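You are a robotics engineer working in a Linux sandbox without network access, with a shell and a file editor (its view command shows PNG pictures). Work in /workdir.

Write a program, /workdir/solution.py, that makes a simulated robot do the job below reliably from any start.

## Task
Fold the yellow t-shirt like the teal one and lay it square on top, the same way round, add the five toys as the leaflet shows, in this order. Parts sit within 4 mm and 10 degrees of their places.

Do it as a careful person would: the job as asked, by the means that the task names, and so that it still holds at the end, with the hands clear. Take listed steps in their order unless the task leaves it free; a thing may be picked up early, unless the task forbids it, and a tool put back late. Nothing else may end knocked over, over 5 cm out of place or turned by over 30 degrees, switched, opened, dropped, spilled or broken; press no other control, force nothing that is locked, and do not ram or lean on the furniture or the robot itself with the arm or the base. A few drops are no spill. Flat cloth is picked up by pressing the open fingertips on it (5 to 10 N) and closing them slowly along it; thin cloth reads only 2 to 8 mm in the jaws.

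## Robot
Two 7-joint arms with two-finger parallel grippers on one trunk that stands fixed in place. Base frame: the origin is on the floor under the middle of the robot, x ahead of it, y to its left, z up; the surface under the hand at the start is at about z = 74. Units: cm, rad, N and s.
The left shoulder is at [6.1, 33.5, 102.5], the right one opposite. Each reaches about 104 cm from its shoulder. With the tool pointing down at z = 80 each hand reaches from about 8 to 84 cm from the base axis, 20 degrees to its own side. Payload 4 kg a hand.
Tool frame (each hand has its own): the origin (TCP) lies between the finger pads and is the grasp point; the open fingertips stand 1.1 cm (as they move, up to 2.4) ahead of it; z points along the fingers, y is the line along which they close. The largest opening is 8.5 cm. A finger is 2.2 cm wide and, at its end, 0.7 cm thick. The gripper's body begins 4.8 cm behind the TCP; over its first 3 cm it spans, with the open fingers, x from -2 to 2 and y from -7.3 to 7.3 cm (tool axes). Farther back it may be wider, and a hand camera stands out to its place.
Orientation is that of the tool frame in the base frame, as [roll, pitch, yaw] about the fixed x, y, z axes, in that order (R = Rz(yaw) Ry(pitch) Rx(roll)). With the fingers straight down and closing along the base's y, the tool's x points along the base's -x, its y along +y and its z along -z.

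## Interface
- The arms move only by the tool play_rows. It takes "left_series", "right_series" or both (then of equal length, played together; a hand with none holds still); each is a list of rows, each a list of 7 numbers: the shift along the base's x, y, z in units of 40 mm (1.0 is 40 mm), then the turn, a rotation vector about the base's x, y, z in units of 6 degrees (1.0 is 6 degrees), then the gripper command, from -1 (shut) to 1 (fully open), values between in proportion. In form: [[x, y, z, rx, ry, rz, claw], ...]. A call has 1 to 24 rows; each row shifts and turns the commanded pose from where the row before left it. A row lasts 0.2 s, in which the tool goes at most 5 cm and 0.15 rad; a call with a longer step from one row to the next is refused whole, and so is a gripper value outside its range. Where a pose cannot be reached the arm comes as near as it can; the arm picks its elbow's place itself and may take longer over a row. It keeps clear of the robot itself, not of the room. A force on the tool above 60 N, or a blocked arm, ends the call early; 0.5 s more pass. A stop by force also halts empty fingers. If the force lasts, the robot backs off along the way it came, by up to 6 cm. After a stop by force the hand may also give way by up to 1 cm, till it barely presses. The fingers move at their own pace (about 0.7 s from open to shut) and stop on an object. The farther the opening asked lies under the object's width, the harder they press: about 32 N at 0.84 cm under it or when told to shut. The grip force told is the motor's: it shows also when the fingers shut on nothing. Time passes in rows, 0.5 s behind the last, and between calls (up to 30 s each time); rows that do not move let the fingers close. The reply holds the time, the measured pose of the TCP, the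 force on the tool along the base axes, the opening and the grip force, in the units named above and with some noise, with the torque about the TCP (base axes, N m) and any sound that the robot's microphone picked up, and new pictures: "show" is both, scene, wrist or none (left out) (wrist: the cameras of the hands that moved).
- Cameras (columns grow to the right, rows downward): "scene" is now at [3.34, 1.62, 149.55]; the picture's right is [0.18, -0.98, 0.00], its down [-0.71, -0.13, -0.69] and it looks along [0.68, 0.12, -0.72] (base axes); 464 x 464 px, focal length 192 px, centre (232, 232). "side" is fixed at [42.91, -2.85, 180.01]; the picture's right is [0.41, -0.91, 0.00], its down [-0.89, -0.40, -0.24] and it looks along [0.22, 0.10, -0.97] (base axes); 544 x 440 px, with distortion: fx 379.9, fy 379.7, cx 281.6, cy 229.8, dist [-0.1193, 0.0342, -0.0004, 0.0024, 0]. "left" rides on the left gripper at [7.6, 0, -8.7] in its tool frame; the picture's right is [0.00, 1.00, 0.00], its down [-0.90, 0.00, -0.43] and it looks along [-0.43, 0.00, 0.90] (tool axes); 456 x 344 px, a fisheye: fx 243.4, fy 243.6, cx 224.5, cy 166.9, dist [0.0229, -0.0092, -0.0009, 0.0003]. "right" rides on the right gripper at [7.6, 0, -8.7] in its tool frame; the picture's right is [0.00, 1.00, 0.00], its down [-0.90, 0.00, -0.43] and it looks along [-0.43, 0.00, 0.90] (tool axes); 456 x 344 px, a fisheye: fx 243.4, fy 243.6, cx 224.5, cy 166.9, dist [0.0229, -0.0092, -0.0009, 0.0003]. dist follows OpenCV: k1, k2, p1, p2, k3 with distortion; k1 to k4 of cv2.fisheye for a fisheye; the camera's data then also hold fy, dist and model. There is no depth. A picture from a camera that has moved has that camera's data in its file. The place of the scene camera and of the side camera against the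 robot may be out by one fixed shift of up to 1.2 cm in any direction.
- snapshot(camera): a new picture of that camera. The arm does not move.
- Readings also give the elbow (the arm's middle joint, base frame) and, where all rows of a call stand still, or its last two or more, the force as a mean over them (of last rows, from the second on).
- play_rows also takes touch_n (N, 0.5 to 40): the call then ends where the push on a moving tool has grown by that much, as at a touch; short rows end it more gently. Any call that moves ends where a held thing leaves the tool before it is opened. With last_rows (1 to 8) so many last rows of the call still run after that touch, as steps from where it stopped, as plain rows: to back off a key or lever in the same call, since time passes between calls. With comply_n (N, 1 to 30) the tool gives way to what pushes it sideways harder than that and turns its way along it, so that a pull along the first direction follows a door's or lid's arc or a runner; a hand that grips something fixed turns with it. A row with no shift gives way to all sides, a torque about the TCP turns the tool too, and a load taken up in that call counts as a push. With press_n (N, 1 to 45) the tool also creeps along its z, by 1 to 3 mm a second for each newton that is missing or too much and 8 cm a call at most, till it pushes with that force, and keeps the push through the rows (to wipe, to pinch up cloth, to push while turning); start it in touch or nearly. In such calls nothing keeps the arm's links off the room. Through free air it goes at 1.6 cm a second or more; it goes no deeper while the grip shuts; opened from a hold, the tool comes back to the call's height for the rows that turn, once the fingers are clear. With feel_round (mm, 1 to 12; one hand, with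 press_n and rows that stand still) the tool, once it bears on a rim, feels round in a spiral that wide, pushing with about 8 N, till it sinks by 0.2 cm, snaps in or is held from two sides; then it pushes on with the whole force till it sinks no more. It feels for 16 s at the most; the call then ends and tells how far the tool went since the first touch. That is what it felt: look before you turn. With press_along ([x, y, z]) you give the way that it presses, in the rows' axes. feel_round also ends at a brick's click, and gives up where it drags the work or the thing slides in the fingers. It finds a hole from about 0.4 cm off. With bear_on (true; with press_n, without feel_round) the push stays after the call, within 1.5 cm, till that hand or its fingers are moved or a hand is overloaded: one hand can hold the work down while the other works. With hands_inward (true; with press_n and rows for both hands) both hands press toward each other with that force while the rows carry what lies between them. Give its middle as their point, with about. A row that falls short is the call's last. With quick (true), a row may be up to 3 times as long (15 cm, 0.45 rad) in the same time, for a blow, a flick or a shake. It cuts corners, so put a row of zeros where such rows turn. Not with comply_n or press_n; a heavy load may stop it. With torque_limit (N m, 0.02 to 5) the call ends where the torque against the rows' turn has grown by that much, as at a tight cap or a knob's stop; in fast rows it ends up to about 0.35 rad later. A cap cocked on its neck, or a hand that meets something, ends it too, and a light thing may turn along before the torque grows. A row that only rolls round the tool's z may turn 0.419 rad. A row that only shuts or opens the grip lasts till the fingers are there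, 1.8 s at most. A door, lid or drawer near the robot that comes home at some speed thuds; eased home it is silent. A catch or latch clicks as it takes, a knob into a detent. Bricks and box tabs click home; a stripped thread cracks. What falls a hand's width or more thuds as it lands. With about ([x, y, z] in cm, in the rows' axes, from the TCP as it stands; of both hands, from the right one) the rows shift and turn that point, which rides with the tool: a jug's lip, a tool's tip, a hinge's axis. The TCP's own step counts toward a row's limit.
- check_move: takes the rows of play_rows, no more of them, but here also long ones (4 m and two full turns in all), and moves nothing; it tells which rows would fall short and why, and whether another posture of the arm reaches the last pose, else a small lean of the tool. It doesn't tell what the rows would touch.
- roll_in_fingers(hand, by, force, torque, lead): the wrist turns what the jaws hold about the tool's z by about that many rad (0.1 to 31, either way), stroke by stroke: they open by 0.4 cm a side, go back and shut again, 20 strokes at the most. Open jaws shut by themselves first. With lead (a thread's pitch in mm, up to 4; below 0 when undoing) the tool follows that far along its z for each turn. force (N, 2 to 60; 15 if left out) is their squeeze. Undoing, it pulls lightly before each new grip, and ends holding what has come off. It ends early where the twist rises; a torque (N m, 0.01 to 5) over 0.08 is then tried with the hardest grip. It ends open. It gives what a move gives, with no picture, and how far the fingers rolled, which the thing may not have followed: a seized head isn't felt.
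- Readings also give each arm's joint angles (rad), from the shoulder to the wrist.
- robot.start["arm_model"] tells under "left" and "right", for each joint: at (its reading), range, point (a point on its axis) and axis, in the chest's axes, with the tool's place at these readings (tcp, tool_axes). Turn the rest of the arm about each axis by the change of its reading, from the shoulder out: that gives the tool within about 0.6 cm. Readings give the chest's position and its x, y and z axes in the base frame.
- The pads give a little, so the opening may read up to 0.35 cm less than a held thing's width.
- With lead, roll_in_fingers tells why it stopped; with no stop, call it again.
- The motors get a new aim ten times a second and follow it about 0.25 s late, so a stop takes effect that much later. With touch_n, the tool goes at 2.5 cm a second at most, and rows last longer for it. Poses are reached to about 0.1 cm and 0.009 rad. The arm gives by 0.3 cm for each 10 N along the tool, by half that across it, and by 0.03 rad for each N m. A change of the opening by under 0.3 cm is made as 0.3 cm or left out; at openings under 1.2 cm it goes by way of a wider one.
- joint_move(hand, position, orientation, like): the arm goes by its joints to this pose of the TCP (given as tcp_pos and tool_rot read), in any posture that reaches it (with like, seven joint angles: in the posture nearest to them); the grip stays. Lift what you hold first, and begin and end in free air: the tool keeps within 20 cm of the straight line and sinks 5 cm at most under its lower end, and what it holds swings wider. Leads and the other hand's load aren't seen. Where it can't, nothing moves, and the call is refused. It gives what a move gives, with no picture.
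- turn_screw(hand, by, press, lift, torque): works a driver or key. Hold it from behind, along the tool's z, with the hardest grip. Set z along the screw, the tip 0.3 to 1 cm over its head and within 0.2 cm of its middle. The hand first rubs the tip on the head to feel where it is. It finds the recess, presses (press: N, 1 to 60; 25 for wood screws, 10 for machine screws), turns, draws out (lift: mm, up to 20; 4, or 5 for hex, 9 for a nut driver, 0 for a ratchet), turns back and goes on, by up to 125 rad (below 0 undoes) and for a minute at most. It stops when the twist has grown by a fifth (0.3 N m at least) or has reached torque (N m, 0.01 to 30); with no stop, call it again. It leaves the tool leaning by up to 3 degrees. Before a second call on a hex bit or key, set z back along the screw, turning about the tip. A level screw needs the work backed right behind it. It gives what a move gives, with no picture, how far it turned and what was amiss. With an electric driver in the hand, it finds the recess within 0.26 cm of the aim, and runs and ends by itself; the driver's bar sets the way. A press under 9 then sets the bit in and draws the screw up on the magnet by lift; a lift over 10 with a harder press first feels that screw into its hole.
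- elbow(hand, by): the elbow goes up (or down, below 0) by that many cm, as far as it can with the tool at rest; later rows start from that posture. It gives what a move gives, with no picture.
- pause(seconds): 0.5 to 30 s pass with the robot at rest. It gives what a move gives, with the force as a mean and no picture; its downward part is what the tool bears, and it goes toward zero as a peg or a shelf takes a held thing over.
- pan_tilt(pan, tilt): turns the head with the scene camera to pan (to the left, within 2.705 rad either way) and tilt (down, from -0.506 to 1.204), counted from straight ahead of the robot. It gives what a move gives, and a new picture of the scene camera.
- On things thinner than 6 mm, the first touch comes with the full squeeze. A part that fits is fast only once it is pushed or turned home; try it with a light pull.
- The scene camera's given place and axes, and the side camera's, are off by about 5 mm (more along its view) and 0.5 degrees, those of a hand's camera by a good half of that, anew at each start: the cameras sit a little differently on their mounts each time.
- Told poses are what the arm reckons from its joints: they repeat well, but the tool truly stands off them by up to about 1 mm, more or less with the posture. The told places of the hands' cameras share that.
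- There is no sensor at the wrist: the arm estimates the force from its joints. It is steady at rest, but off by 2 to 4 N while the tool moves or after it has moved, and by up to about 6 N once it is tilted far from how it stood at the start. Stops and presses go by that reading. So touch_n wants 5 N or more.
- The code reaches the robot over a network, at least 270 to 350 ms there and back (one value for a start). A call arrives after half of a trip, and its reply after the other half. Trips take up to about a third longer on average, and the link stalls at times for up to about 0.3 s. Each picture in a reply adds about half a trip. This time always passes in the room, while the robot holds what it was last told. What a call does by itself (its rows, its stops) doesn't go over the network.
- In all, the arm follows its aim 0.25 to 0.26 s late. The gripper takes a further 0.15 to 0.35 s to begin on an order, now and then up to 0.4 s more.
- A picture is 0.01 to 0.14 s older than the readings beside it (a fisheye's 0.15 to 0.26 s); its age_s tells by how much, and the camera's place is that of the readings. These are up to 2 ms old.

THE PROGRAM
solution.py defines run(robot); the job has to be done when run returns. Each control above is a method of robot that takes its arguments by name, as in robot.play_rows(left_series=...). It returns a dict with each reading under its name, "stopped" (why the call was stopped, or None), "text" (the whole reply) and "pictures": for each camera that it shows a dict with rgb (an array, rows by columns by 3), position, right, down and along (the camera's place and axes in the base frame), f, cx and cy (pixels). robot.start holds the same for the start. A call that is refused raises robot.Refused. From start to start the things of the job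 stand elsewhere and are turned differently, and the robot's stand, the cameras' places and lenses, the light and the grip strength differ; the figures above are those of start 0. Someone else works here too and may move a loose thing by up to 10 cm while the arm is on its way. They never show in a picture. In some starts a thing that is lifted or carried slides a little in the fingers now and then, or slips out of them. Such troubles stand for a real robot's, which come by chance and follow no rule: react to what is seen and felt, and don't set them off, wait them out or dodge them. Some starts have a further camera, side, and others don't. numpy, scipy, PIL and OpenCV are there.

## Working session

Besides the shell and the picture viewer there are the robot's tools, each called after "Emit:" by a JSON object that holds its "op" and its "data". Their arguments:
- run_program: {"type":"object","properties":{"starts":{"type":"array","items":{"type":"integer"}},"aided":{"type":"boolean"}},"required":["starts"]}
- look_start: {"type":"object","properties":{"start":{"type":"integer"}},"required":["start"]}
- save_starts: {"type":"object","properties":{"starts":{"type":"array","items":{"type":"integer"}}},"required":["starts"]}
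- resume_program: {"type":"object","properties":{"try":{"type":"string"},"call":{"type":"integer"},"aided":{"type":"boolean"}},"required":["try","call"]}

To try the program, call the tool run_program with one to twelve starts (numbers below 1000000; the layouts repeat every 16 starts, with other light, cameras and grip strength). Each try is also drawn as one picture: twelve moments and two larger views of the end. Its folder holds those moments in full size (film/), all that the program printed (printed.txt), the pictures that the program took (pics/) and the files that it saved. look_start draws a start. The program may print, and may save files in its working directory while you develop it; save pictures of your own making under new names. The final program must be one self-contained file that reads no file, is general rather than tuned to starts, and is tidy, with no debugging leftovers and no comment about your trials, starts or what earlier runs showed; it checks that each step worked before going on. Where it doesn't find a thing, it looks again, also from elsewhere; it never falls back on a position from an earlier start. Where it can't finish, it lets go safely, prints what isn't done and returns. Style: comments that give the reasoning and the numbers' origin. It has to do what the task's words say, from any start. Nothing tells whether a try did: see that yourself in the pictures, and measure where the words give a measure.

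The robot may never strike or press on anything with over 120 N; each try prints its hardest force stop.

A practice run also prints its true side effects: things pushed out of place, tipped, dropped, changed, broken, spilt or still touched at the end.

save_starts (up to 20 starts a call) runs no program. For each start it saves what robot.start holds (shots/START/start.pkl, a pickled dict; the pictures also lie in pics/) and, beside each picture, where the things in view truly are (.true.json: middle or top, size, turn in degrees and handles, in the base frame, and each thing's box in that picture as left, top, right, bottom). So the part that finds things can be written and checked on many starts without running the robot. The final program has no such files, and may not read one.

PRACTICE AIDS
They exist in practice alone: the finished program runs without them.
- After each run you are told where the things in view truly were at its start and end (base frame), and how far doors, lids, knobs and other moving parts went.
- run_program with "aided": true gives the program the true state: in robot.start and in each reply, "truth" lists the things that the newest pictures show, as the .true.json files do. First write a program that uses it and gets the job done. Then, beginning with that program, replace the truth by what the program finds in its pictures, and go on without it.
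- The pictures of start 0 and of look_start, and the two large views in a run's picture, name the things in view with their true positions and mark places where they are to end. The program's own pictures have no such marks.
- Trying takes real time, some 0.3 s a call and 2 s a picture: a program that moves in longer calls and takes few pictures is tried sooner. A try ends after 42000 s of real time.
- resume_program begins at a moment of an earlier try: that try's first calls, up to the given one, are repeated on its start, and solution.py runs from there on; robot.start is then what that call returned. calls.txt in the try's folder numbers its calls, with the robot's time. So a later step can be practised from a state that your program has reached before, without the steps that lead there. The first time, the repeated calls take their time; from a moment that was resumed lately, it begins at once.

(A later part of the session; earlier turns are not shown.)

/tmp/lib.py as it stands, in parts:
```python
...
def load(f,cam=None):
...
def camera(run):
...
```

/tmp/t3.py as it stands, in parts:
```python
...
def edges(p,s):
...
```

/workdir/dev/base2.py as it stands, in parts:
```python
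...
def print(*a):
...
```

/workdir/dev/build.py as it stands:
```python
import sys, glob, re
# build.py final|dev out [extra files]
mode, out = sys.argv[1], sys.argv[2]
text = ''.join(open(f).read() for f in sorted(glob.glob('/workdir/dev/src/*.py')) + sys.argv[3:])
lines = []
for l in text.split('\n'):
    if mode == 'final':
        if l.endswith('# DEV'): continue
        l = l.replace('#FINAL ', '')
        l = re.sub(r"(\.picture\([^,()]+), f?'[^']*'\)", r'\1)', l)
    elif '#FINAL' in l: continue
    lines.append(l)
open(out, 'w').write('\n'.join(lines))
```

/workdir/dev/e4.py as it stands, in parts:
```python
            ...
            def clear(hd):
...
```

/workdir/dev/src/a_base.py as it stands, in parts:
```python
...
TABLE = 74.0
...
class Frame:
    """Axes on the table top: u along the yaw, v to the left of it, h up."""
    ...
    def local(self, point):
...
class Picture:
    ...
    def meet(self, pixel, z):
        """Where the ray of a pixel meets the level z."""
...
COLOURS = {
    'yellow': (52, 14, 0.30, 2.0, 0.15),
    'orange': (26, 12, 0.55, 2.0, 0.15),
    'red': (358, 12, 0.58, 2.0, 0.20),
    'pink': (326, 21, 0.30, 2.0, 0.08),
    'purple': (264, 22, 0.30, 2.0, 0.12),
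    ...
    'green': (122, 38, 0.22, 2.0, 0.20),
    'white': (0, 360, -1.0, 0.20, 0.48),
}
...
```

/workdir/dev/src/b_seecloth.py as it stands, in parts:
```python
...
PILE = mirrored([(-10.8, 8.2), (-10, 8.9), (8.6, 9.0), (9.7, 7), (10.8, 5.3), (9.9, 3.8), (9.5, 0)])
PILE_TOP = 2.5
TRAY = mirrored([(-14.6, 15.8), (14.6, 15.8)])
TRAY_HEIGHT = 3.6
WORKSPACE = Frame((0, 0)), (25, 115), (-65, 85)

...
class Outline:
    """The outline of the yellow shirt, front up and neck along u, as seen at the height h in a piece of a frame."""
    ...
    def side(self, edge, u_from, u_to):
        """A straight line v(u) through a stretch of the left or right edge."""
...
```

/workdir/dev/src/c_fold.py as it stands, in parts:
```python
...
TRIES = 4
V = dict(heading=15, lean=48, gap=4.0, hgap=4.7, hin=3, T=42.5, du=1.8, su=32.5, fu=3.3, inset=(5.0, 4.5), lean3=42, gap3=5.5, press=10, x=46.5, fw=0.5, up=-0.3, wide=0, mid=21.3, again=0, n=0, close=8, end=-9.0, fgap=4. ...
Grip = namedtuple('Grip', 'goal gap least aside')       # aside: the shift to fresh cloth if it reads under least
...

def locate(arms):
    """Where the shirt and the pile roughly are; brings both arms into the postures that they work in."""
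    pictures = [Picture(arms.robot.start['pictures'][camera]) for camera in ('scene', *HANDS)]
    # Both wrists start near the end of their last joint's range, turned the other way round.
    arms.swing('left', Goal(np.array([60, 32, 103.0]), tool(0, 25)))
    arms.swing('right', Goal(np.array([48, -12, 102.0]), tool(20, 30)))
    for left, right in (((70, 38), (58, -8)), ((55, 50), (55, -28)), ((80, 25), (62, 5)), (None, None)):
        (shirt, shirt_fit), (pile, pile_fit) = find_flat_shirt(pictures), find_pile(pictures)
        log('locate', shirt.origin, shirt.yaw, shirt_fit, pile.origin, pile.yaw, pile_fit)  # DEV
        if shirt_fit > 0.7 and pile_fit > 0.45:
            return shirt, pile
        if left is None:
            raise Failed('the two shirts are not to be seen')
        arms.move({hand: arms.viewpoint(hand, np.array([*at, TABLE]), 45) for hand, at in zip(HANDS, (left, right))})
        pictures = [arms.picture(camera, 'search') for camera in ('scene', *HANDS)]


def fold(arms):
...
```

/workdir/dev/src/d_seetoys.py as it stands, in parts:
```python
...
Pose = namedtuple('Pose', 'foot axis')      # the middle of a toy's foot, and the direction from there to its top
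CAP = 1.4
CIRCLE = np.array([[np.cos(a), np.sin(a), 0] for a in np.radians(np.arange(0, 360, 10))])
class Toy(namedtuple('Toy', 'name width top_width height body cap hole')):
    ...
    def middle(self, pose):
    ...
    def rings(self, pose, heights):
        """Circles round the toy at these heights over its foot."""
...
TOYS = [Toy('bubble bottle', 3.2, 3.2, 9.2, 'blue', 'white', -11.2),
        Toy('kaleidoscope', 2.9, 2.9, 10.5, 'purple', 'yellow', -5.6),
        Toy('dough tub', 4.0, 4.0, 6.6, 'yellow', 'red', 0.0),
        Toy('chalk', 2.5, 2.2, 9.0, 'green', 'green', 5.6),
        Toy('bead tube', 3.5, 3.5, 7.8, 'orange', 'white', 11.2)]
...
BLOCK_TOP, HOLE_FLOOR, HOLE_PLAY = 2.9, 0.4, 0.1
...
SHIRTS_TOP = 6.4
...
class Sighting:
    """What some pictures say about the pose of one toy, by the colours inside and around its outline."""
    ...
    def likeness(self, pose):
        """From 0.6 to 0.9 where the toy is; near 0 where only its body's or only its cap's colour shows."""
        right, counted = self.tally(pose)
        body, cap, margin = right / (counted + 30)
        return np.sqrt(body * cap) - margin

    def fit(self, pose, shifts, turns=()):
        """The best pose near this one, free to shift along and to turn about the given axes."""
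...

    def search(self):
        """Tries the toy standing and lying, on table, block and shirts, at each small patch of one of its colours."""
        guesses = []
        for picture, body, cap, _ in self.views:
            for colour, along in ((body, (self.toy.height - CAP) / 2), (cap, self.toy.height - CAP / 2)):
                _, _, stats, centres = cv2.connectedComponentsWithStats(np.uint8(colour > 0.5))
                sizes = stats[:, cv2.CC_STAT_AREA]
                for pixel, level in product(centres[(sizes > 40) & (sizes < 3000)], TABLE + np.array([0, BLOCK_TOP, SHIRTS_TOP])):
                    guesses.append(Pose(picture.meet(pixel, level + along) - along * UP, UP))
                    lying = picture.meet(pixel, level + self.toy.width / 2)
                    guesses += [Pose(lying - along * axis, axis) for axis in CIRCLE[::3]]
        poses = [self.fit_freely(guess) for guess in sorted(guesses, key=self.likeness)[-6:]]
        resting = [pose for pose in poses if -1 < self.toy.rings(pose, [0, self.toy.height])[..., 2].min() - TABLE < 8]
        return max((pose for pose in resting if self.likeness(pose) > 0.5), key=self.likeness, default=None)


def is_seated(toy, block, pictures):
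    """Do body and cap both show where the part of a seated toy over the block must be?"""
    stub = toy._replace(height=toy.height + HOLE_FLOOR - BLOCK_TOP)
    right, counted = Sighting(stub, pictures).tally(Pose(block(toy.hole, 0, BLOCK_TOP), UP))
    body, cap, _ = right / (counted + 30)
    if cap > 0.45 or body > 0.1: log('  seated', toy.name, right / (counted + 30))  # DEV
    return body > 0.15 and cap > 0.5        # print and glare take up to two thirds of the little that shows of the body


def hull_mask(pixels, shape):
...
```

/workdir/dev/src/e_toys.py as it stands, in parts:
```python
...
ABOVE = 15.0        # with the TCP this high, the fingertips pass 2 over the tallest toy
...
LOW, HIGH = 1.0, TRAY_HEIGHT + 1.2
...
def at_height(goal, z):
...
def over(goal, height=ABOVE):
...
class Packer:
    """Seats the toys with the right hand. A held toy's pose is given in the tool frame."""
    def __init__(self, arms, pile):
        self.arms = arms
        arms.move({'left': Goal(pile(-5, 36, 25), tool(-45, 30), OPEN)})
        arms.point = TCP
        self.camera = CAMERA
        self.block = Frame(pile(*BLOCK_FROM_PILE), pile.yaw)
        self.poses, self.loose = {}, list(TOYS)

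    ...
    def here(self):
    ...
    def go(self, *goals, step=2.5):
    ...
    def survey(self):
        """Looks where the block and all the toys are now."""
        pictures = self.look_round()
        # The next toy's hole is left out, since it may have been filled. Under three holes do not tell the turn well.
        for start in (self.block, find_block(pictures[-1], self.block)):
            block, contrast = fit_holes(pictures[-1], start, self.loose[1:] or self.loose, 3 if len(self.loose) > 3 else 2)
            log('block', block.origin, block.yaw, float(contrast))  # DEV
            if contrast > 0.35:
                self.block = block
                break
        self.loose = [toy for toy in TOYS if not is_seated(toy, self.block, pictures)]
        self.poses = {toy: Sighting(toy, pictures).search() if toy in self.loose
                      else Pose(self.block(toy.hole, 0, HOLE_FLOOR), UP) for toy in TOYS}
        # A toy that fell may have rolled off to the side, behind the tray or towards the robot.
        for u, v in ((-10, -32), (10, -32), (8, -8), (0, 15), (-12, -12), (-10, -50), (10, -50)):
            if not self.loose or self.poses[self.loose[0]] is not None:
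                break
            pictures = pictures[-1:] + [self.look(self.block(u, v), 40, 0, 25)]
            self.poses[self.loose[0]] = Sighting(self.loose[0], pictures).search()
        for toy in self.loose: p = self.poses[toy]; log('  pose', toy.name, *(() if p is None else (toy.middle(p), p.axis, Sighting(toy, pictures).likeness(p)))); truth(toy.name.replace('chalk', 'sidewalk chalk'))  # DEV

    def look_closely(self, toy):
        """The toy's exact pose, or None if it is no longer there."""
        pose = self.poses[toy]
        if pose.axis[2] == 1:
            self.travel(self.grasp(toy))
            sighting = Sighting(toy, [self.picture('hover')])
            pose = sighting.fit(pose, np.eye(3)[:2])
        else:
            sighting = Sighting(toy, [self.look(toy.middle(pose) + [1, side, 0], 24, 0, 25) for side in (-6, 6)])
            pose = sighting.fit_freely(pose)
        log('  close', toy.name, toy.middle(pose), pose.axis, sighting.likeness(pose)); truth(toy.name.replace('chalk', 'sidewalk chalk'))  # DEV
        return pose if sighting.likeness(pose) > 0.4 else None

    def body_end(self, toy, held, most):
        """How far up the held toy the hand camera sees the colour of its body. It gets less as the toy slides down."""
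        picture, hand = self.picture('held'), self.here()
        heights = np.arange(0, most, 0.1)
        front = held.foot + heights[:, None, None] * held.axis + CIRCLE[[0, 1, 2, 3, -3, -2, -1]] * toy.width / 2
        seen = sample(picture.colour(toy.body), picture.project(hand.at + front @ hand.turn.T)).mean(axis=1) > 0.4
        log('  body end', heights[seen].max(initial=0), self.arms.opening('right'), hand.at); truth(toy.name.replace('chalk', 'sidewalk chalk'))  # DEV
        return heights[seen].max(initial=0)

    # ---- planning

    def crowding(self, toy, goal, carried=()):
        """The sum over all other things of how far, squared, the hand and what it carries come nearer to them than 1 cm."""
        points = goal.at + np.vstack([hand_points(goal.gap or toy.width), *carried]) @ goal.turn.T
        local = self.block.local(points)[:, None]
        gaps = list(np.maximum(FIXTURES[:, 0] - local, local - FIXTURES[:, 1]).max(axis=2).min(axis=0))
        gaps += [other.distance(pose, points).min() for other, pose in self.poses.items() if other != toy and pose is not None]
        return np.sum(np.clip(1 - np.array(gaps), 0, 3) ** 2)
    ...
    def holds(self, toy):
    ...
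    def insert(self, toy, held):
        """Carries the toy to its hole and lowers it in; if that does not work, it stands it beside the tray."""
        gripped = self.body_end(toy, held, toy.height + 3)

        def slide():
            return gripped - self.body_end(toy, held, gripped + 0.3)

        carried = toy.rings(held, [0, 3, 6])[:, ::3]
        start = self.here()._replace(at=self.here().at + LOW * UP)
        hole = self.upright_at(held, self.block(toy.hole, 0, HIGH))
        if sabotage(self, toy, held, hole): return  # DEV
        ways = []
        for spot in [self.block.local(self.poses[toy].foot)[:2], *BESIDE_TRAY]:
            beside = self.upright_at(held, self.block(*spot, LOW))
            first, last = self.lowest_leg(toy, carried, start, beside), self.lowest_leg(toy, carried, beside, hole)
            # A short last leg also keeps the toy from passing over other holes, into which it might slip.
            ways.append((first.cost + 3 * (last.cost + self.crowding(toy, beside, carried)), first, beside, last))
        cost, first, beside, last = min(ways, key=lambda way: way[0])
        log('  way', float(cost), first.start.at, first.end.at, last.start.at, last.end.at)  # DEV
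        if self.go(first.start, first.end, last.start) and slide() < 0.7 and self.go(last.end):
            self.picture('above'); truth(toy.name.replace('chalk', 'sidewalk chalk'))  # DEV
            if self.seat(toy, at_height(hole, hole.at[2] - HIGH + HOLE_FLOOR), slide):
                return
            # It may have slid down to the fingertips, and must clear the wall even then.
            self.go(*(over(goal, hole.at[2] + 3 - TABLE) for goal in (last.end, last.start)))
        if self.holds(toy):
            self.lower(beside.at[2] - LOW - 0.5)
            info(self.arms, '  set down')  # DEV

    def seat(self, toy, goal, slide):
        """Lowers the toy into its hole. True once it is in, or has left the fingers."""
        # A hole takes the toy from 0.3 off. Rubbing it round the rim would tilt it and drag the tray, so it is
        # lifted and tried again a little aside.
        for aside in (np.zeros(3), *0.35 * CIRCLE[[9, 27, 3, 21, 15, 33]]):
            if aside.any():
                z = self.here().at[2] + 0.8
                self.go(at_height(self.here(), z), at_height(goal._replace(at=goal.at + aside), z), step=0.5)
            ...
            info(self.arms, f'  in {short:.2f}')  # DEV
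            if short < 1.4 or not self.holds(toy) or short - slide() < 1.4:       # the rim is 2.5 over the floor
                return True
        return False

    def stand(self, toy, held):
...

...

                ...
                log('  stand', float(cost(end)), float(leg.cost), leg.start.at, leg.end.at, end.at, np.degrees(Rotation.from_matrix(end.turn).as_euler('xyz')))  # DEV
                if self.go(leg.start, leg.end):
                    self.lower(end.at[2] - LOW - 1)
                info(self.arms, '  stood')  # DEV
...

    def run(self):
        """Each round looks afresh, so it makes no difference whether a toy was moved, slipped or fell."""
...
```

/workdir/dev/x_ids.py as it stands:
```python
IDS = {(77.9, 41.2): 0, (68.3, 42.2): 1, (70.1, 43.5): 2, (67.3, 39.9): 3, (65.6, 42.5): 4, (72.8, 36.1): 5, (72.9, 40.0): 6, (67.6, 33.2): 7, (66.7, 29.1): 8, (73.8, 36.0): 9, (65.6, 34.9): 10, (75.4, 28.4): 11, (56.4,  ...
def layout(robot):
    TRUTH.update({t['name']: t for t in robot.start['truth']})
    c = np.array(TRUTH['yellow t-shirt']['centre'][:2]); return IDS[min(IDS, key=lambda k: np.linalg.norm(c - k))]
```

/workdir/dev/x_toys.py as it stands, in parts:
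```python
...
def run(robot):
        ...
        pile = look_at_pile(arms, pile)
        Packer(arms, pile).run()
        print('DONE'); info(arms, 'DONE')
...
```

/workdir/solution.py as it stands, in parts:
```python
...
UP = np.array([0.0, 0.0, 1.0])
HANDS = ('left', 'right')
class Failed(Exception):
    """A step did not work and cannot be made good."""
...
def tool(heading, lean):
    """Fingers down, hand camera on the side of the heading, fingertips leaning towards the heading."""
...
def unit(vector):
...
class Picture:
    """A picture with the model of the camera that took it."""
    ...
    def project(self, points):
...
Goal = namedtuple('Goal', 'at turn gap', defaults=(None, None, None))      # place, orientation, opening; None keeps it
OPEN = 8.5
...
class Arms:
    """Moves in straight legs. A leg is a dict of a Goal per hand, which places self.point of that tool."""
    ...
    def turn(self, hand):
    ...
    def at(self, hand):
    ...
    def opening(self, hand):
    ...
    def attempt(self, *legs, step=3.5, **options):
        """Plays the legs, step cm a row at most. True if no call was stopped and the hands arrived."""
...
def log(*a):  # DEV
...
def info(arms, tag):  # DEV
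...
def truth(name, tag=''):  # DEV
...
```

```bash
cd /workdir; python3 - <<'E'
s=open('dev/src/e_toys.py').read()
old=s[s.index('    def body_end(self'):s.index('    # ---- planning')]
new='''    def edges(self, toy, held):
        """The edges that the hand camera sees on the held toy, as a unit vector. Light and shade hardly change them."""
        picture, hand = self.picture('held'), self.here()
        outline = picture.project(hand.at + toy.rings(held, [0, toy.height]) @ hand.turn.T)
        slopes = np.gradient(cv2.GaussianBlur(np.log(picture.rgb + 0.05), (0, 0), 1.5), axis=(0, 1))
        return unit((np.array(slopes) * hull_mask(outline, picture.rgb.shape[:2])[..., None]).ravel())

'''
s=s.replace(old,new)
old=s[s.index('        gripped = self.body_end'):s.index('        carried = toy.rings(held, [0, 3, 6])[:, ::3]\n        start = self.here()._replace(at=self.here().at + LOW')]
new='''        edges, opening = self.edges(toy, held), self.arms.opening('right')

        def unmoved():
            """A toy at rest in the fingers keeps the opening, and its edges match by 0.75 or more; 2 mm halve that."""
            log('  match', float(self.edges(toy, held) @ edges), self.arms.opening('right') - opening); truth(toy.name.replace('chalk', 'sidewalk chalk'))  # DEV
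            return abs(self.arms.opening('right') - opening) < 0.1 and self.edges(toy, held) @ edges > 0.5

'''
s=s.replace(old,new)
s=s.replace("slide() < 0.7 and","unmoved() and").replace("HOLE_FLOOR), slide):","HOLE_FLOOR), unmoved):").replace("def seat(self, toy, goal, slide):","def seat(self, toy, goal, unmoved):")
s=s.replace("""            if short < 1.4 or not self.holds(toy) or short - slide() < 1.4:       # the rim is 2.5 over the floor
                return True
        return False""","""            if short < 1.4 or not self.holds(toy):      # the rim is 2.5 over the hole's floor
                return True
            if not unmoved():
                break
        return False""")
s=s.replace("                if self.go(leg.start, leg.end):\n","                # With the hand on its side the force reading drifts, so only the last cm goes by touch.\n                if self.go(leg.start, leg.end, end):\n")
s=s.replace("sighting.likeness(pose) > 0.4 else None","sighting.likeness(pose) > 0.3 else None")
open('dev/src/e_toys.py','w').write(s)
s=open('dev/src/d_seetoys.py').read()
s=s.replace("if self.likeness(pose) > 0.5), key","if self.likeness(pose) > 0.35), key").replace("From 0.6 to 0.9 where the toy is;","From 0.45 (a white cap in shade) to 0.9 where the toy is;")
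open('dev/src/d_seetoys.py','w').write(s)
E
python3 dev/build.py dev solution.py dev/x_ids.py dev/x_toys.py
cat > /tmp/t4.py <<'E'
# false positives: paint the toy out and search
exec(open('/tmp/lib.py').read())
from multiprocessing import Pool
def one(run):
    out=[]; cam=camera(run); fs=sorted(glob.glob(run+'/s*pkl')); tags=[f.split('_')[-2] for f in fs]
    idx=[i for i in range(len(fs)) if tags[i]=='look']
    sets=[idx[:3]] if run[-2:]!='t5' else [[i,i+1] for i in idx[-7:-1]]
    for I in sets:
      for toy in TOYS:
        ps=[load(fs[i],cam) for i in I]
        T={}; [T.update(p.truth) for p in ps]
        if toy.name in T:
            mid=np.array(T[toy.name]['centre'])
            for p in ps:
                big=toy._replace(width=toy.width+1,top_width=toy.width+1,height=toy.height+1) if T[toy.name]['tilt']<5 else toy._replace(width=12,top_width=12,height=4)
                m=hull_mask(p.project(big.rings(Pose(mid-UP*big.height/2,UP),[0,big.height])),p.rgb.shape[:2])>0.5
                p.hsv[m]=(214,0.45,0.45)
        s=Sighting(toy,ps); L=S.Sighting.likeness; p=s.search()
        if p is not None: out.append((run[-11:],I,toy.name,toy.middle(p),p.axis,round(s.likeness(p),2)))
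    return out
with Pool(2) as P: R=sum(P.map(one,sorted(glob.glob('/workdir/runs/016_start*'))),[])
for r in R: print(*r)
E
time python3 /tmp/t4.py; python3 /tmp/t2.py
```

```text
016_start10 [1, 2, 3] bead tube [119.56 -28.48  78.82] [-0.82 -0.55  0.16] 0.36
/016_start5 [29, 30] dough tub [ 79.41 -81.78  77.3 ] [0. 0. 1.] 0.59
/016_start5 [30, 31] dough tub [ 79.64 -81.7   77.3 ] [0. 0. 1.] 0.58
/016_start5 [31, 32] dough tub [ 78.76 -77.61  81.19] [-0.13  0.25  0.96] 0.56
/016_start5 [32, 33] kaleidoscope [ 76.75 -81.36  81.86] [-0.33  0.87 -0.37] 0.39
/016_start5 [32, 33] dough tub [ 73.57 -74.03  84.82] [-0.29  0.3   0.91] 0.46
/016_start5 [33, 34] dough tub [ 79.18 -82.42  77.3 ] [0. 0. 1.] 0.46
/016_start5 [34, 35] dough tub [ 79.21 -82.55  77.3 ] [0. 0. 1.] 0.67
/016_start8 [1, 2, 3] bead tube [129.07 -32.98  75.75] [-0.79 -0.61  0.  ] 0.43
115 lying 26
('/016_start0', 's029', 'dough tub', 60, (np.float64(0.5), 70, np.float64(0.74)))
('016_start15', 's002', 'dough tub', 0, (np.float64(0.21), 0, np.float64(0.56)))
('/016_start4', 's044', 'dough tub', 90, (np.float64(0.37), 104, np.float64(0.77)))
('/016_start5', 's010', 'bubble bottle', 90, (np.float64(0.06), 90, np.float64(0.59)))
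('/016_start6', 's010', 'bubble bottle', 90, None)
('/016_start9', 's010', 'bubble bottle', 90, (np.float64(0.08), 90, np.float64(0.46)))
real	0m38.764s
user	1m5.383s
sys	0m0.270s
```

```bash
cd /workdir; cat > /tmp/t5.py <<'E'
exec(open('/tmp/lib.py').read())
data=[]
for run in sorted(glob.glob('/workdir/runs/016_start*')):
    cam=camera(run); fs=sorted(glob.glob(run+'/s*pkl')); tags=[f.split('_')[-2] for f in fs]
    for i in range(len(fs)-1):
        if tags[i:i+2]==['hover','held']:
            a=load(fs[i],cam); b=load(fs[i+1],cam)
            toy=min(TOYS,key=lambda t: np.linalg.norm(np.array(b.truth.get(t.name,{'centre':[0,0,0]})['centre'])-b.at))
            if toy.cap=='white': data.append((toy,a,np.array(a.truth[toy.name]['centre'])))
lying=[]
for run,n in (('6',10),('9',10),('5',10),('4',10)):
    run='/workdir/runs/016_start'+run; cam=camera(run); ps=[load(glob.glob(f'{run}/s{k:03d}_*')[0],cam) for k in (n,n+1,n+2)]; lying.append(ps)
for most,dark in ((0.20,0.48),(0.24,0.40),(0.26,0.34),(0.28,0.30)):
    S.COLOURS['white']=(0,360,-1,most,dark)
    E=[]
    for toy,a,c in data:
        s=Sighting(toy,[a]); p=s.fit(Pose(np.array([c[0]+.2,c[1]-.2,TABLE]),UP),np.eye(3)[:2]); E.append([*(p.foot-c)[:2],s.likeness(p)])
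    E=np.array(E); r=[]
    for ps in lying:
        s=Sighting(TOYS[0],ps); p=s.search(); r.append(None if p is None else (round(s.likeness(p),2),round(np.linalg.norm(TOYS[0].middle(p)-ps[1].truth['bubble bottle']['centre']),2)))
    print(most,dark,len(E),E.mean(0),E.std(0),np.abs(E[:,:2]).max(0),E[:,2].min(),[tuple(map(float,x)) if x else x for x in r])
E
python3 /tmp/t5.py
```

```text
0.2 0.48 34 [ 0.03 -0.    0.71] [0.08 0.08 0.05] [0.19 0.23] 0.5899549612764977 [None, (0.46, 0.08), (0.59, 0.06), (0.65, 0.27)]
0.24 0.4 34 [ 0.02 -0.01  0.72] [0.08 0.08 0.04] [0.19 0.18] 0.5962805415384568 [(0.45, 0.35), (0.54, 0.04), (0.68, 0.1), (0.68, 0.24)]
0.26 0.34 34 [ 0.02 -0.02  0.72] [0.08 0.08 0.05] [0.18 0.18] 0.5960797141709723 [(0.66, 35.92), (0.73, 39.37), (0.71, 0.13), (0.7, 0.21)]
0.28 0.3 34 [ 0.02 -0.02  0.72] [0.08 0.07 0.04] [0.2  0.18] 0.6022547711561492 [(0.71, 39.93), (0.73, 45.23), (0.73, 30.75), (0.71, 0.22)]
```

```bash
cd /workdir; python3 - <<'E'
s=open('dev/src/a_base.py').read()
s=s.replace("'white': (0, 360, -1.0, 0.20, 0.48),","'white': (0, 360, -1.0, 0.24, 0.40),")
open('dev/src/a_base.py','w').write(s)
s=open('dev/src/d_seetoys.py').read()
old=s[s.index('    def search(self):'):s.index('def is_seated')]
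new='''    def search(self, block):
        """Tries the toy standing and lying, on table, block and shirts, at each small patch of one of its colours."""
        def possible(pose):
            lowest = self.toy.rings(pose, [0, self.toy.height])[..., 2].min() - TABLE
            # Farther off lie things of the next table that have the same colours.
            return -1 < lowest < 8 and np.abs(block.local(pose.foot)).max() < 40

        guesses = []
        for picture, body, cap, _ in self.views:
            for colour, along in ((body, (self.toy.height - CAP) / 2), (cap, self.toy.height - CAP / 2)):
                _, _, stats, centres = cv2.connectedComponentsWithStats(np.uint8(colour > 0.5))
                sizes = stats[:, cv2.CC_STAT_AREA]
                for pixel, level in product(centres[(sizes > 40) & (sizes < 3000)], TABLE + np.array([0, BLOCK_TOP, SHIRTS_TOP])):
                    guesses.append(Pose(picture.meet(pixel, level + along) - along * UP, UP))
                    lying = picture.meet(pixel, level + self.toy.width / 2)
                    guesses += [Pose(lying - along * axis, axis) for axis in CIRCLE[::3]]
        poses = map(self.fit_freely, sorted(filter(possible, guesses), key=self.likeness)[-6:])
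        return max((pose for pose in poses if possible(pose) and self.likeness(pose) > 0.35), key=self.likeness, default=None)


'''
s=s.replace(old,new)
open('dev/src/d_seetoys.py','w').write(s)
s=open('dev/src/e_toys.py').read()
s=s.replace(".search()",".search(self.block)")
s=s.replace("((-10, -32), (10, -32), (8, -8), (0, 15), (-12, -12), (-10, -50), (10, -50))","((-10, -28), (10, -28), (8, -8), (0, 15), (-12, -12))")
open('dev/src/e_toys.py','w').write(s)
E
python3 dev/build.py dev solution.py dev/x_ids.py dev/x_toys.py
sed -i "s/p=s.search()/p=s.search(blk(run))/" /tmp/t2.py /tmp/t4.py; cat >> /tmp/lib.py <<'E'
def blk(run):
    l=[l for l in open(run+'/log.txt') if l.startswith('block')][0]
    return Frame(np.array(l.split('[')[1].split(']')[0].split(),float))
E
python3 /tmp/t4.py; python3 /tmp/t2.py; cat dev/stage.py dev/rep.py | head -70; cat dev/x_var.py dev/x_fold.py
```

```text
115 lying 26
('/016_start0', 's029', 'dough tub', 60, (np.float64(0.5), 70, np.float64(0.74)))
('016_start15', 's002', 'dough tub', 0, (np.float64(0.21), 0, np.float64(0.56)))
('/016_start4', 's044', 'dough tub', 90, (np.float64(0.37), 104, np.float64(0.77)))
('/016_start6', 's010', 'bubble bottle', 90, (np.float64(0.35), 90, np.float64(0.45)))
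('/016_start9', 's010', 'bubble bottle', 90, (np.float64(0.04), 90, np.float64(0.54)))
import sys, glob, re, pickle; sys.path.insert(0, 'dev')
from cam import *
# stage.py run pattern kind cols [starts]
run, pat, kind, cols = sys.argv[1], sys.argv[2], sys.argv[3], int(sys.argv[4])
ims = []
dirs = sorted(glob.glob(f'runs/{run}_start*'), key=lambda d: int(d.split('start')[1]))
if len(sys.argv) > 5: dirs = [d for d in dirs if d.split('start')[1] in sys.argv[5:]]
def vec(d, key, last=False):
    m = re.findall(key + r' \[([^\]]*)\]', open(d + '/log.txt').read()); return np.array([float(x) for x in m[-1 if last else 0].split()])
for d in dirs:
    fs = sorted(glob.glob(f'{d}/s*_{pat}.pkl'))
    for f in fs[:1] if kind == 'table' else fs:
        p = load(f)
        if kind == 'pile':
            c = vec(d, 'pile', True); c = np.array([round((c[0] + .1) / 5) * 5 - .1, round((c[1] + 2.3) / 5) * 5 - 2.3])
            im = ortho(p, c, 0, (-16, 16), (-15, 15), 78.5, 10, grid=False)
            cv2.rectangle(im, (int((15-9.45)*10), int((16-11.45)*10)), (int((15+9.45)*10), int((16+11.45)*10)), (255, 255, 255), 1)
        elif kind == 'table':
            im = ortho(p, vec(d, 'bench'), 0, (-6, 47), (-8, 34 if 'flip' in pat else 24), 74.8, 7)
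        else:
            im = p['rgb'][:, :, ::-1].copy()
            if kind != 'raw':
                a = [int(x) for x in kind.split(',')]; im = cv2.resize(im[a[1]:a[3], a[0]:a[2]], None, fx=400/(a[2]-a[0]), fy=400/(a[2]-a[0]), interpolation=cv2.INTER_CUBIC)
        cv2.putText(im, d.split('start')[1] + ' ' + f.split('/')[-1][:-4], (20, 16), 0, 0.5, (0, 0, 255), 1); ims.append(im)
Hh = max(i.shape[0] for i in ims); W = max(i.shape[1] for i in ims)
o = np.zeros(((len(ims) + cols - 1) // cols * Hh, cols * W, 3), np.uint8)
for k, i in enumerate(ims): o[k//cols*Hh:k//cols*Hh+i.shape[0], k%cols*W:k%cols*W+i.shape[1]] = i
cv2.imwrite(f"view/{pat.replace('*','')}.png", o)
import sys,glob,re,numpy as np
np.set_printoptions(precision=1,suppress=True,linewidth=200)
for d in sorted(glob.glob(f'runs/{sys.argv[1]}_start*'), key=lambda d: int(d.split('start')[1])):
    L=open(d+'/log.txt').read(); b=np.array([float(x) for x in re.search(r'bench \[([^\]]*)\]',L).group(1).split()])
    for tag in sys.argv[2:]:
        m=re.search(r'TRUTH '+tag+r' yellow t-shirt (.*)',L)
        if not m: continue
        t=eval(m.group(1)); o=b
        if tag=='end':
            c=np.array([float(x) for x in re.findall(r'pile \[([^\]]*)\]',L)[-1].split()]); o=np.array([round((c[0] + .1) / 5) * 5 - .1, round((c[1] + 2.3) / 5) * 5 - 2.3,76.5])
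        print(f"{d.split('start')[1]:>3} {tag:5} top {t['top_z']-o[2]:.1f} open {t['lies_open']} neck",np.array(t['neck'])-o,'corners',*(np.array(t['own_corners'])-o))
VARIANTS = {0: dict(), 1: dict(su=31.5), 2: dict(su=33), 3: dict(su=32, inset=(5.0, 4.0)), 4: dict(fw=0, up=-1, wide=-0.7),
            6: dict(su=32, fw=0, up=-1), 7: dict(su=32, fu=2.6), 9: dict(fw=1, up=-1, wide=-1), 10: dict(su=31.5, inset=(5.5, 5)),
            13: dict(su=32, T=43), 14: dict(su=32, hin=4), 15: dict(su=33, fw=0, up=0.5, wide=-0.5)}
IDS = {(77.9, 41.2): 0, (68.3, 42.2): 1, (70.1, 43.5): 2, (67.3, 39.9): 3, (65.6, 42.5): 4, (72.8, 36.1): 5, (72.9, 40.0): 6, (67.6, 33.2): 7, (66.7, 29.1): 8, (73.8, 36.0): 9, (65.6, 34.9): 10, (75.4, 28.4): 11, (56.4, 43.8): 12, (59.9, 46.6): 13, (58.8, 33.3): 14, (64.4, 29.7): 15}
def layout(robot):
    TRUTH.update({t['name']: t for t in robot.start['truth']})
    c = np.array(TRUTH['yellow t-shirt']['centre'][:2]); return IDS[min(IDS, key=lambda k: np.linalg.norm(c - k))]
def endviews(arms, pile, tag):
    park = Goal(pile(-5, 36, 25), tool(-45, 30), OPEN)
    arms.move({'left': park, 'right': arms.viewpoint('right', pile(0, 0, 5), 30, lean=28)}); arms.picture('right', tag); truth('yellow t-shirt', tag)
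    g = arms.viewpoint('right', pile(0, 0, 5), 30, lean=28)
    arms.move({'right': g._replace(at=g.at + [-6, 0, 0]), 'left': arms.viewpoint('left', pile(0, 5, 4), 30, heading=-75, lean=78)}); arms.picture('left', tag + 'C')
    arms.move({'left': park})
def run(robot):
    arms = Arms(robot); k = layout(robot); V.update(VARIANTS.get(k, {})); log(k, V)
    try:
        pile = fold(arms)
        endviews(arms, pile, 'end')
        if V.get('pat'):
            for u, v in ((-8.5, -6), (-8.5, 0), (-8.5, 6), (5, 6.5), (5, -6.5)):
                R = tool(0, 10)
                arms.move({'right': Goal(pile(u, v, 10), R, 0.0)}, {'right': Goal(pile(u, v, 5))})
                arms.attempt({'right': Goal(), 'rows': 4}, press_n=20, press_along=[0, 0, -1]); info(arms, 'pat')
                arms.move({'right': Goal(pile(u, v, 10))})
            endviews(arms, pile, 'patted')
    except Failed as e:
        print('FAILED', e); info(arms, 'failed'); arms.picture('scene', 'failed')
```

```bash
cd /workdir; python3 dev/stage.py 013 end_right pile 6; python3 dev/stage.py 013 endC_left 90,40,370,250 4; python3 dev/rep.py 013 end; grep -h "TRUTH end" runs/013_start0/log.txt
```

```text
  0 end   top 3.7 open 0.26 neck [ 9.7 -0.8  0.3] corners [8.5 1.6 0.9] [ 7.7 -3.4  2. ] [3.8 3.8 1.4] [ 5.7 -3.7  3. ]
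  1 end   top 3.7 open 0.28 neck [ 9.9 -0.9  0.1] corners [6.2 1.3 1.1] [ 7.2 -5.8  2. ] [2.9 3.2 1.2] [ 5.3 -5.1  2.6]
  2 end   top 3.6 open 0.28 neck [10.3 -0.7  0.1] corners [6.  1.5 0.6] [ 6.5 -5.1  0.4] [4.1 3.1 1.3] [ 6.7 -3.3  1.7]
  3 end   top 3.7 open 0.27 neck [ 9.3 -1.6  0.1] corners [6.4 1.7 1.3] [ 7.7 -5.5  1.8] [5.1 1.6 1.9] [ 6.1 -3.6  2.6]
  4 end   top 3.6 open 0.27 neck [10.3 -1.3  0.5] corners [6.5 4.6 1. ] [ 8.1 -1.1  1.8] [4.3 3.2 1.9] [ 5.  -3.8  1.9]
  6 end   top 3.7 open 0.29 neck [9.9 0.  0.1] corners [4.7 2.2 1.6] [ 8.1 -3.8  1.3] [2.7 2.5 2.1] [ 5.3 -3.9  2.2]
  7 end   top 3.6 open 0.28 neck [10.1  1.3  0.1] corners [6.1 0.7 1.2] [ 6.6 -1.   0.7] [3.9 4.6 2.4] [ 6.9 -2.3  1.3]
  9 end   top 3.7 open 0.28 neck [10.9 -0.3  0.1] corners [6.4 1.9 0.7] [ 9.7 -3.8  0.7] [4.4 4.  1.8] [ 7.3 -3.7  2.3]
 10 end   top 3.7 open 0.28 neck [10.6  0.8  0.1] corners [5.6 1.3 0.8] [ 6.8 -3.4  0.3] [2.6 4.6 2.4] [ 6.2 -4.3  2. ]
 13 end   top 4.1 open 0.31 neck [ 9.7 -0.5  0.1] corners [5.7 1.3 1.3] [ 7.6 -6.9  0.3] [ 3.4 -0.5  1.1] [7.4 1.  1.3]
 14 end   top 3.8 open 0.27 neck [10.3 -1.5  0.1] corners [6.  2.6 0.9] [ 8.8 -3.1  0.9] [3.8 0.5 1.3] [ 6.5 -3.8  2.6]
 15 end   top 3.9 open 0.29 neck [11.  -0.7  0.1] corners [5.5 3.3 1.9] [ 6.3 -1.6  0.2] [3.6 4.2 1.6] [ 6.8 -2.7  1.1]
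   TRUTH end yellow t-shirt {'centre': [64.2, -1.8, 78.0], 'top_z': 80.2, 'own_corners': [[73.4, -0.7, 77.4], [72.6, -5.7, 78.5], [68.7, 1.5, 77.9], [70.6, -6.0, 79.5]], 'lies_open': 0.26, 'neck': [74.6, -3.1, 76.8]}
```

View /workdir/view/end_right.png

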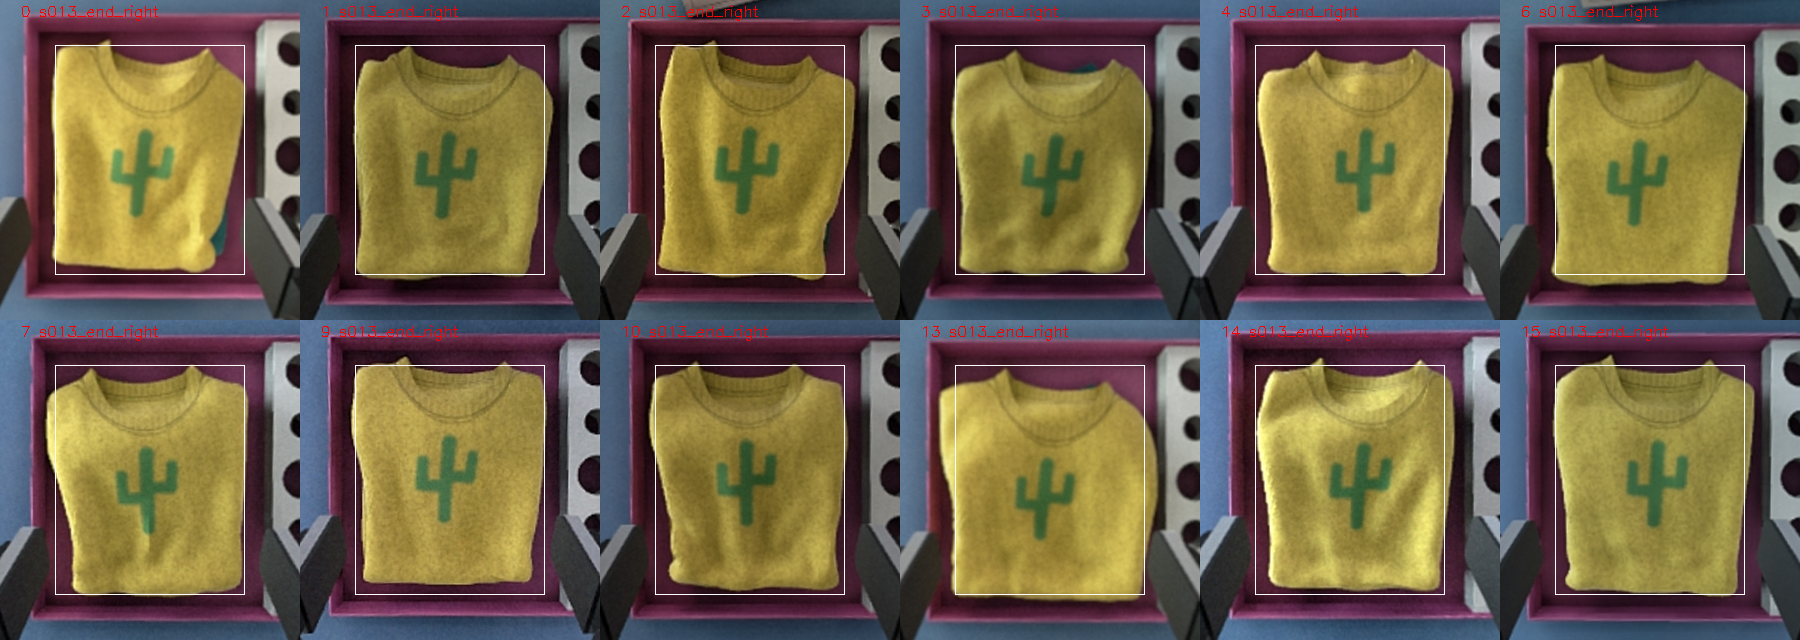

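View /workdir/view/endC_left.png

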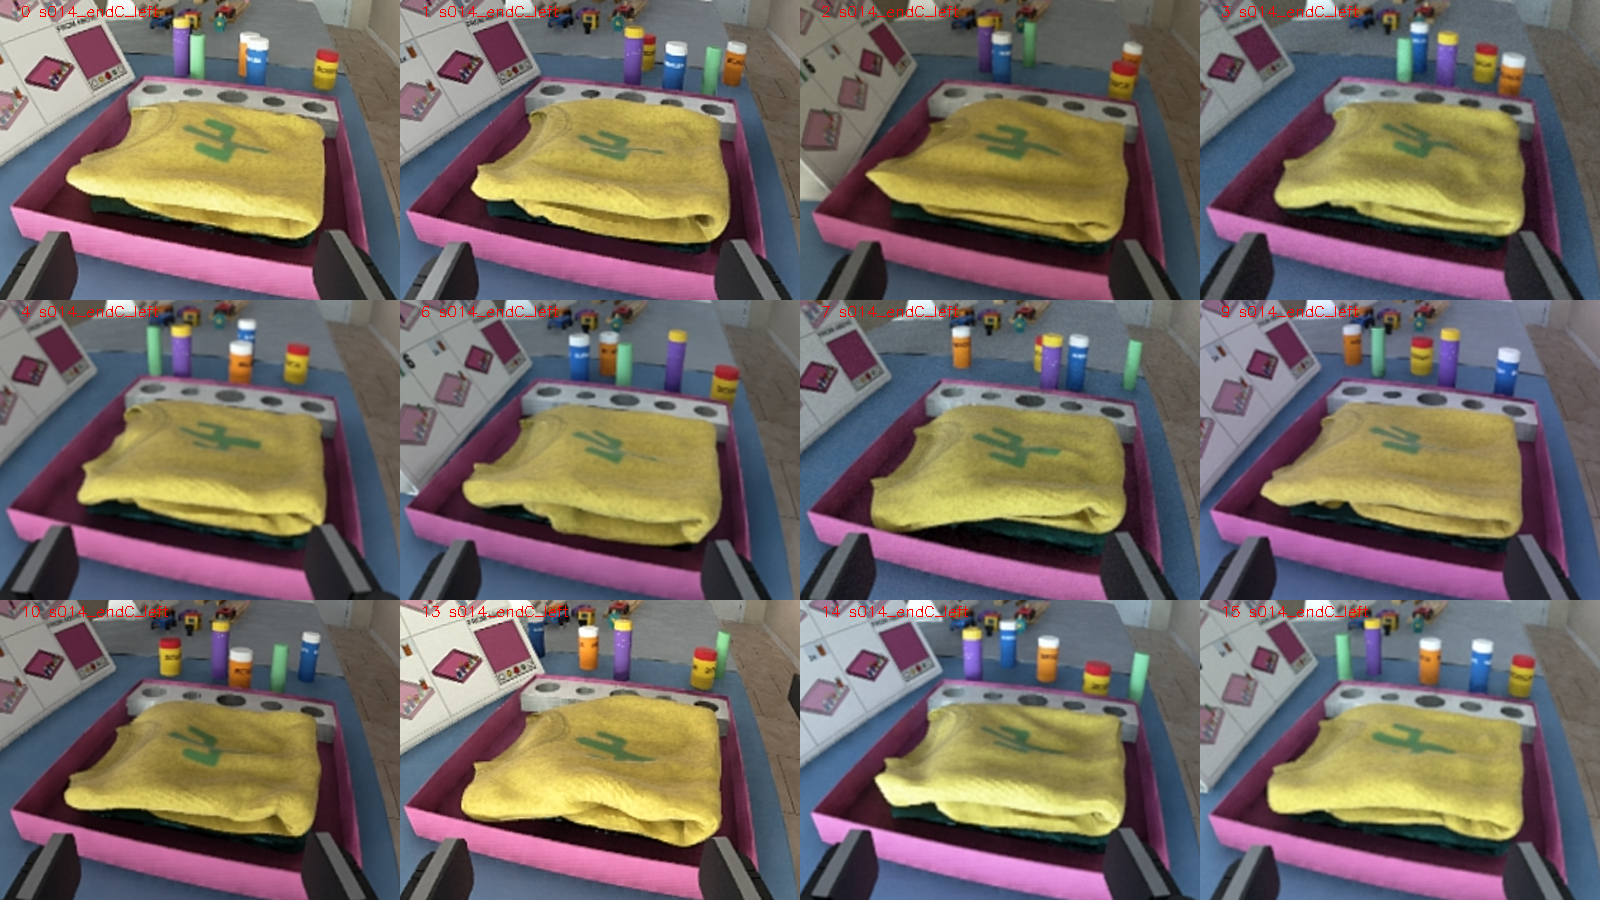

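```bash
cd /workdir; cp dev/src/c_fold.py dev/old_c_fold_013.py; cat > dev/src/f_run.py <<'E'


# ---------------------------------------------------------------- the job

def retire(arms):
    """Sets down by touch whatever the hands still hold, opens them and lifts them clear."""
    holding = [hand for hand in HANDS if arms.opening(hand) > arms.gap[hand] + 0.1]
    if holding:
        arms.attempt({hand: at_height(Goal(arms.at(hand)), TABLE + 2) for hand in holding}, step=0.5, touch_n=6)
    arms.attempt({**{hand: Goal(gap=min(arms.opening(hand) + 2, OPEN)) for hand in HANDS}, 'rows': 4},
                 {hand: over(Goal(arms.at(hand)), ABOVE + 5) for hand in HANDS}, step=2)


def run(robot):
    arms = Arms(robot)
    undone = 'the yellow shirt is not folded onto the teal one, and no toy is in'
    try:
        pile = fold(arms)
        flaws = check_packet(arms, pile)
        if flaws:
            print('The yellow shirt is on the teal one, but not neatly:', '; '.join(flaws))
        undone = 'not all the toys are in'
        Packer(arms, pile).run()
        print('The yellow shirt lies folded on the teal one, and the five toys are in their holes.')
        info(arms, 'DONE')  # DEV
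    except (Failed, robot.Refused) as reason:
        print(f'Not done: {undone} ({reason}).')
        info(arms, 'failed'); arms.picture('scene', 'failed')  # DEV
        retire(arms)
E
python3 - <<'E'
s=open('dev/src/c_fold.py').read()
s=s.replace("su=32.5, fu=3.3, inset=(5.0, 4.5)","su=32.3, fu=3.3, inset=(5.3, 4.7)").replace("fw=0.5, up=-0.3, wide=0,","fw=0.7, up=-0.7, wide=-0.5,")
s=s.replace('''def locate(arms):''','''def check_packet(arms, pile):
    """Measures the folded shirt against the teal one and returns in what it is not neat. Leaves the left hand parked."""
    arms.move({'left': Goal(pile(-5, 36, 25), tool(-45, 30), OPEN), 'right': arms.viewpoint('right', pile(0, 0, 5), 30, lean=28)})
    shape = Outline(arms.picture('right', 'end'), pile, (-20, 20), (-18, 18), PACKET_EDGE)
    truth('yellow t-shirt', 'end')  # DEV
    sides = shape.far, shape.left, -shape.near, -shape.right
    beyond = np.array([side.max() for side in sides]) - np.tile(PILE_SIZE / 2, 2)
    measures = {'an edge is off by': (np.abs(beyond).max(), 2.5),
                'its size is off by': (np.abs(beyond[:2] + beyond[2:]).max(), 2.5),
                'its collar is off the middle by': (abs(shape.neck[1]), 2.5),
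                'a part sticks out by': (max(side.max() - np.percentile(side, 70) for side in sides), 1.5)}
    log('packet', shape.front_up, beyond, {k: round(float(v[0]), 2) for k, v in measures.items()})  # DEV
    if not shape.front_up or beyond.max() > 4:        # that far out it would lie on the block or the tray's wall
        raise Failed('it came down in disorder')
    return [f'{what} {value:.1f} cm' for what, (value, limit) in measures.items() if value > limit]


def locate(arms):''')
open('dev/src/c_fold.py','w').write(s)
s=open('dev/src/b_seecloth.py').read()
s=s.replace("PILE_TOP = 2.5\n","PILE_TOP = 2.5\nPILE_SIZE = np.array([22.9, 18.9])\nPACKET_EDGE = 4.5       # the height at which the folded shirt on top of it is widest\n")
open('dev/src/b_seecloth.py','w').write(s)
s=open('dev/src/e_toys.py').read()
s=s.replace("        arms.move({'left': Goal(pile(-5, 36, 25), tool(-45, 30), OPEN)})\n","")
open('dev/src/e_toys.py','w').write(s)
s=open('dev/x_toys.py').read()
s=s.replace("        Packer(arms, pile).run()","        arms.move({'left': Goal(pile(-5, 36, 25), tool(-45, 30), OPEN)})\n        Packer(arms, pile).run()")
open('dev/x_toys.py','w').write(s)
E
python3 dev/build.py dev solution.py; cat > /tmp/t6.py <<'E'
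exec(open('/tmp/lib.py').read())
import re
for run in sorted(glob.glob('/workdir/runs/01[23]_start*')):
    f=glob.glob(run+'/s*_end_right.pkl')
    if not f: continue
    L=open(run+'/log.txt').read(); m=re.findall(r'pile \[([^\]]*)\] (\S+)',L)[-1]; pile=Frame([float(x) for x in m[0].split()],float(m[1]))
    class A:
        def move(s,*a): pass
        def viewpoint(s,*a,**k): pass
        def picture(s,*a): return Picture(pickle.load(open(f[0],'rb'))['pic'])
    S.log=lambda *a: print(run[-11:],a[1],a[2],list(a[3].values()),end=' ')
    print(S.check_packet(A(),pile))
E
python3 /tmp/t6.py
```

```text
/012_start0 True [-0.45  1.75 -0.05  1.55] [1.75, 3.3, 1.8, 1.2] ['its size is off by 3.3 cm']
/012_start1 True [0.15 1.75 0.95 1.75] [1.75, 3.5, 0.4, 1.6] ['its size is off by 3.5 cm', 'a part sticks out by 1.6 cm']
012_start11 True [-0.45  0.75  0.15  0.95] [0.95, 1.7, 0.0, 1.2] []
012_start12 True [-1.05  1.75  0.55 -0.45] [1.75, 1.3, 0.8, 0.86] []
012_start13 True [-0.65  0.55  0.55  2.55] [2.55, 3.1, 2.8, 1.0] ['an edge is off by 2.6 cm', 'its size is off by 3.1 cm', 'its collar is off the middle by 2.8 cm']
012_start14 True [ 0.75  1.35 -0.05  2.35] [2.35, 3.7, 1.0, 1.6] ['its size is off by 3.7 cm', 'a part sticks out by 1.6 cm']
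/012_start3 True [ 0.35  1.95 -0.25  1.55] [1.95, 3.5, 0.4, 1.4] ['its size is off by 3.5 cm']
/012_start4 True [-0.25  1.15  0.35  1.95] [1.95, 3.1, 0.8, 1.2] ['its size is off by 3.1 cm']
/012_start5 True [-0.05  1.35 -0.25  1.15] [1.35, 2.5, 0.6, 1.0] []
/012_start8 True [0.15 1.95 1.15 1.55] [1.95, 3.5, 0.6, 2.0] ['its size is off by 3.5 cm', 'a part sticks out by 2.0 cm']
/012_start9 True [ 0.15  2.15 -0.25  0.15] [2.15, 2.3, 1.2, 1.0] []
/013_start0 True [ 0.15 -0.25 -0.45  0.35] [0.45, 0.3, 0.8, 0.9] []
/013_start1 True [-0.05  0.15  0.35  0.95] [0.95, 1.1, 1.0, 1.4] []
013_start10 True [ 0.15  0.75 -0.45  0.15] [0.75, 0.9, 0.6, 1.14] []
013_start13 True [-0.45  1.35  0.35  1.95] [1.95, 3.3, 0.6, 1.4] ['its size is off by 3.3 cm']
013_start14 True [ 0.35 -0.05 -0.25  0.75] [0.75, 0.7, 1.6, 1.2] []
013_start15 True [0.75 0.15 0.15 0.95] [0.95, 1.1, 0.8, 1.2] []
/013_start2 True [ 0.55 -0.45  0.15  0.95] [0.95, 0.7, 0.8, 1.6] ['a part sticks out by 1.6 cm']
/013_start3 True [-0.65  0.15 -0.25  0.95] [0.95, 1.1, 1.8, 1.2] []
/013_start4 True [-0.65 -0.05 -0.05  0.55] [0.65, 0.7, 1.4, 1.0] []
/013_start6 True [-0.45  0.75  0.35  0.55] [0.75, 1.3, 0.2, 1.0] []
/013_start7 True [-0.25  1.15  0.15 -0.05] [1.15, 1.1, 1.2, 1.2] []
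/013_start9 True [ 0.35  0.35 -0.85  0.15] [0.85, 0.5, 0.4, 1.0] []
```

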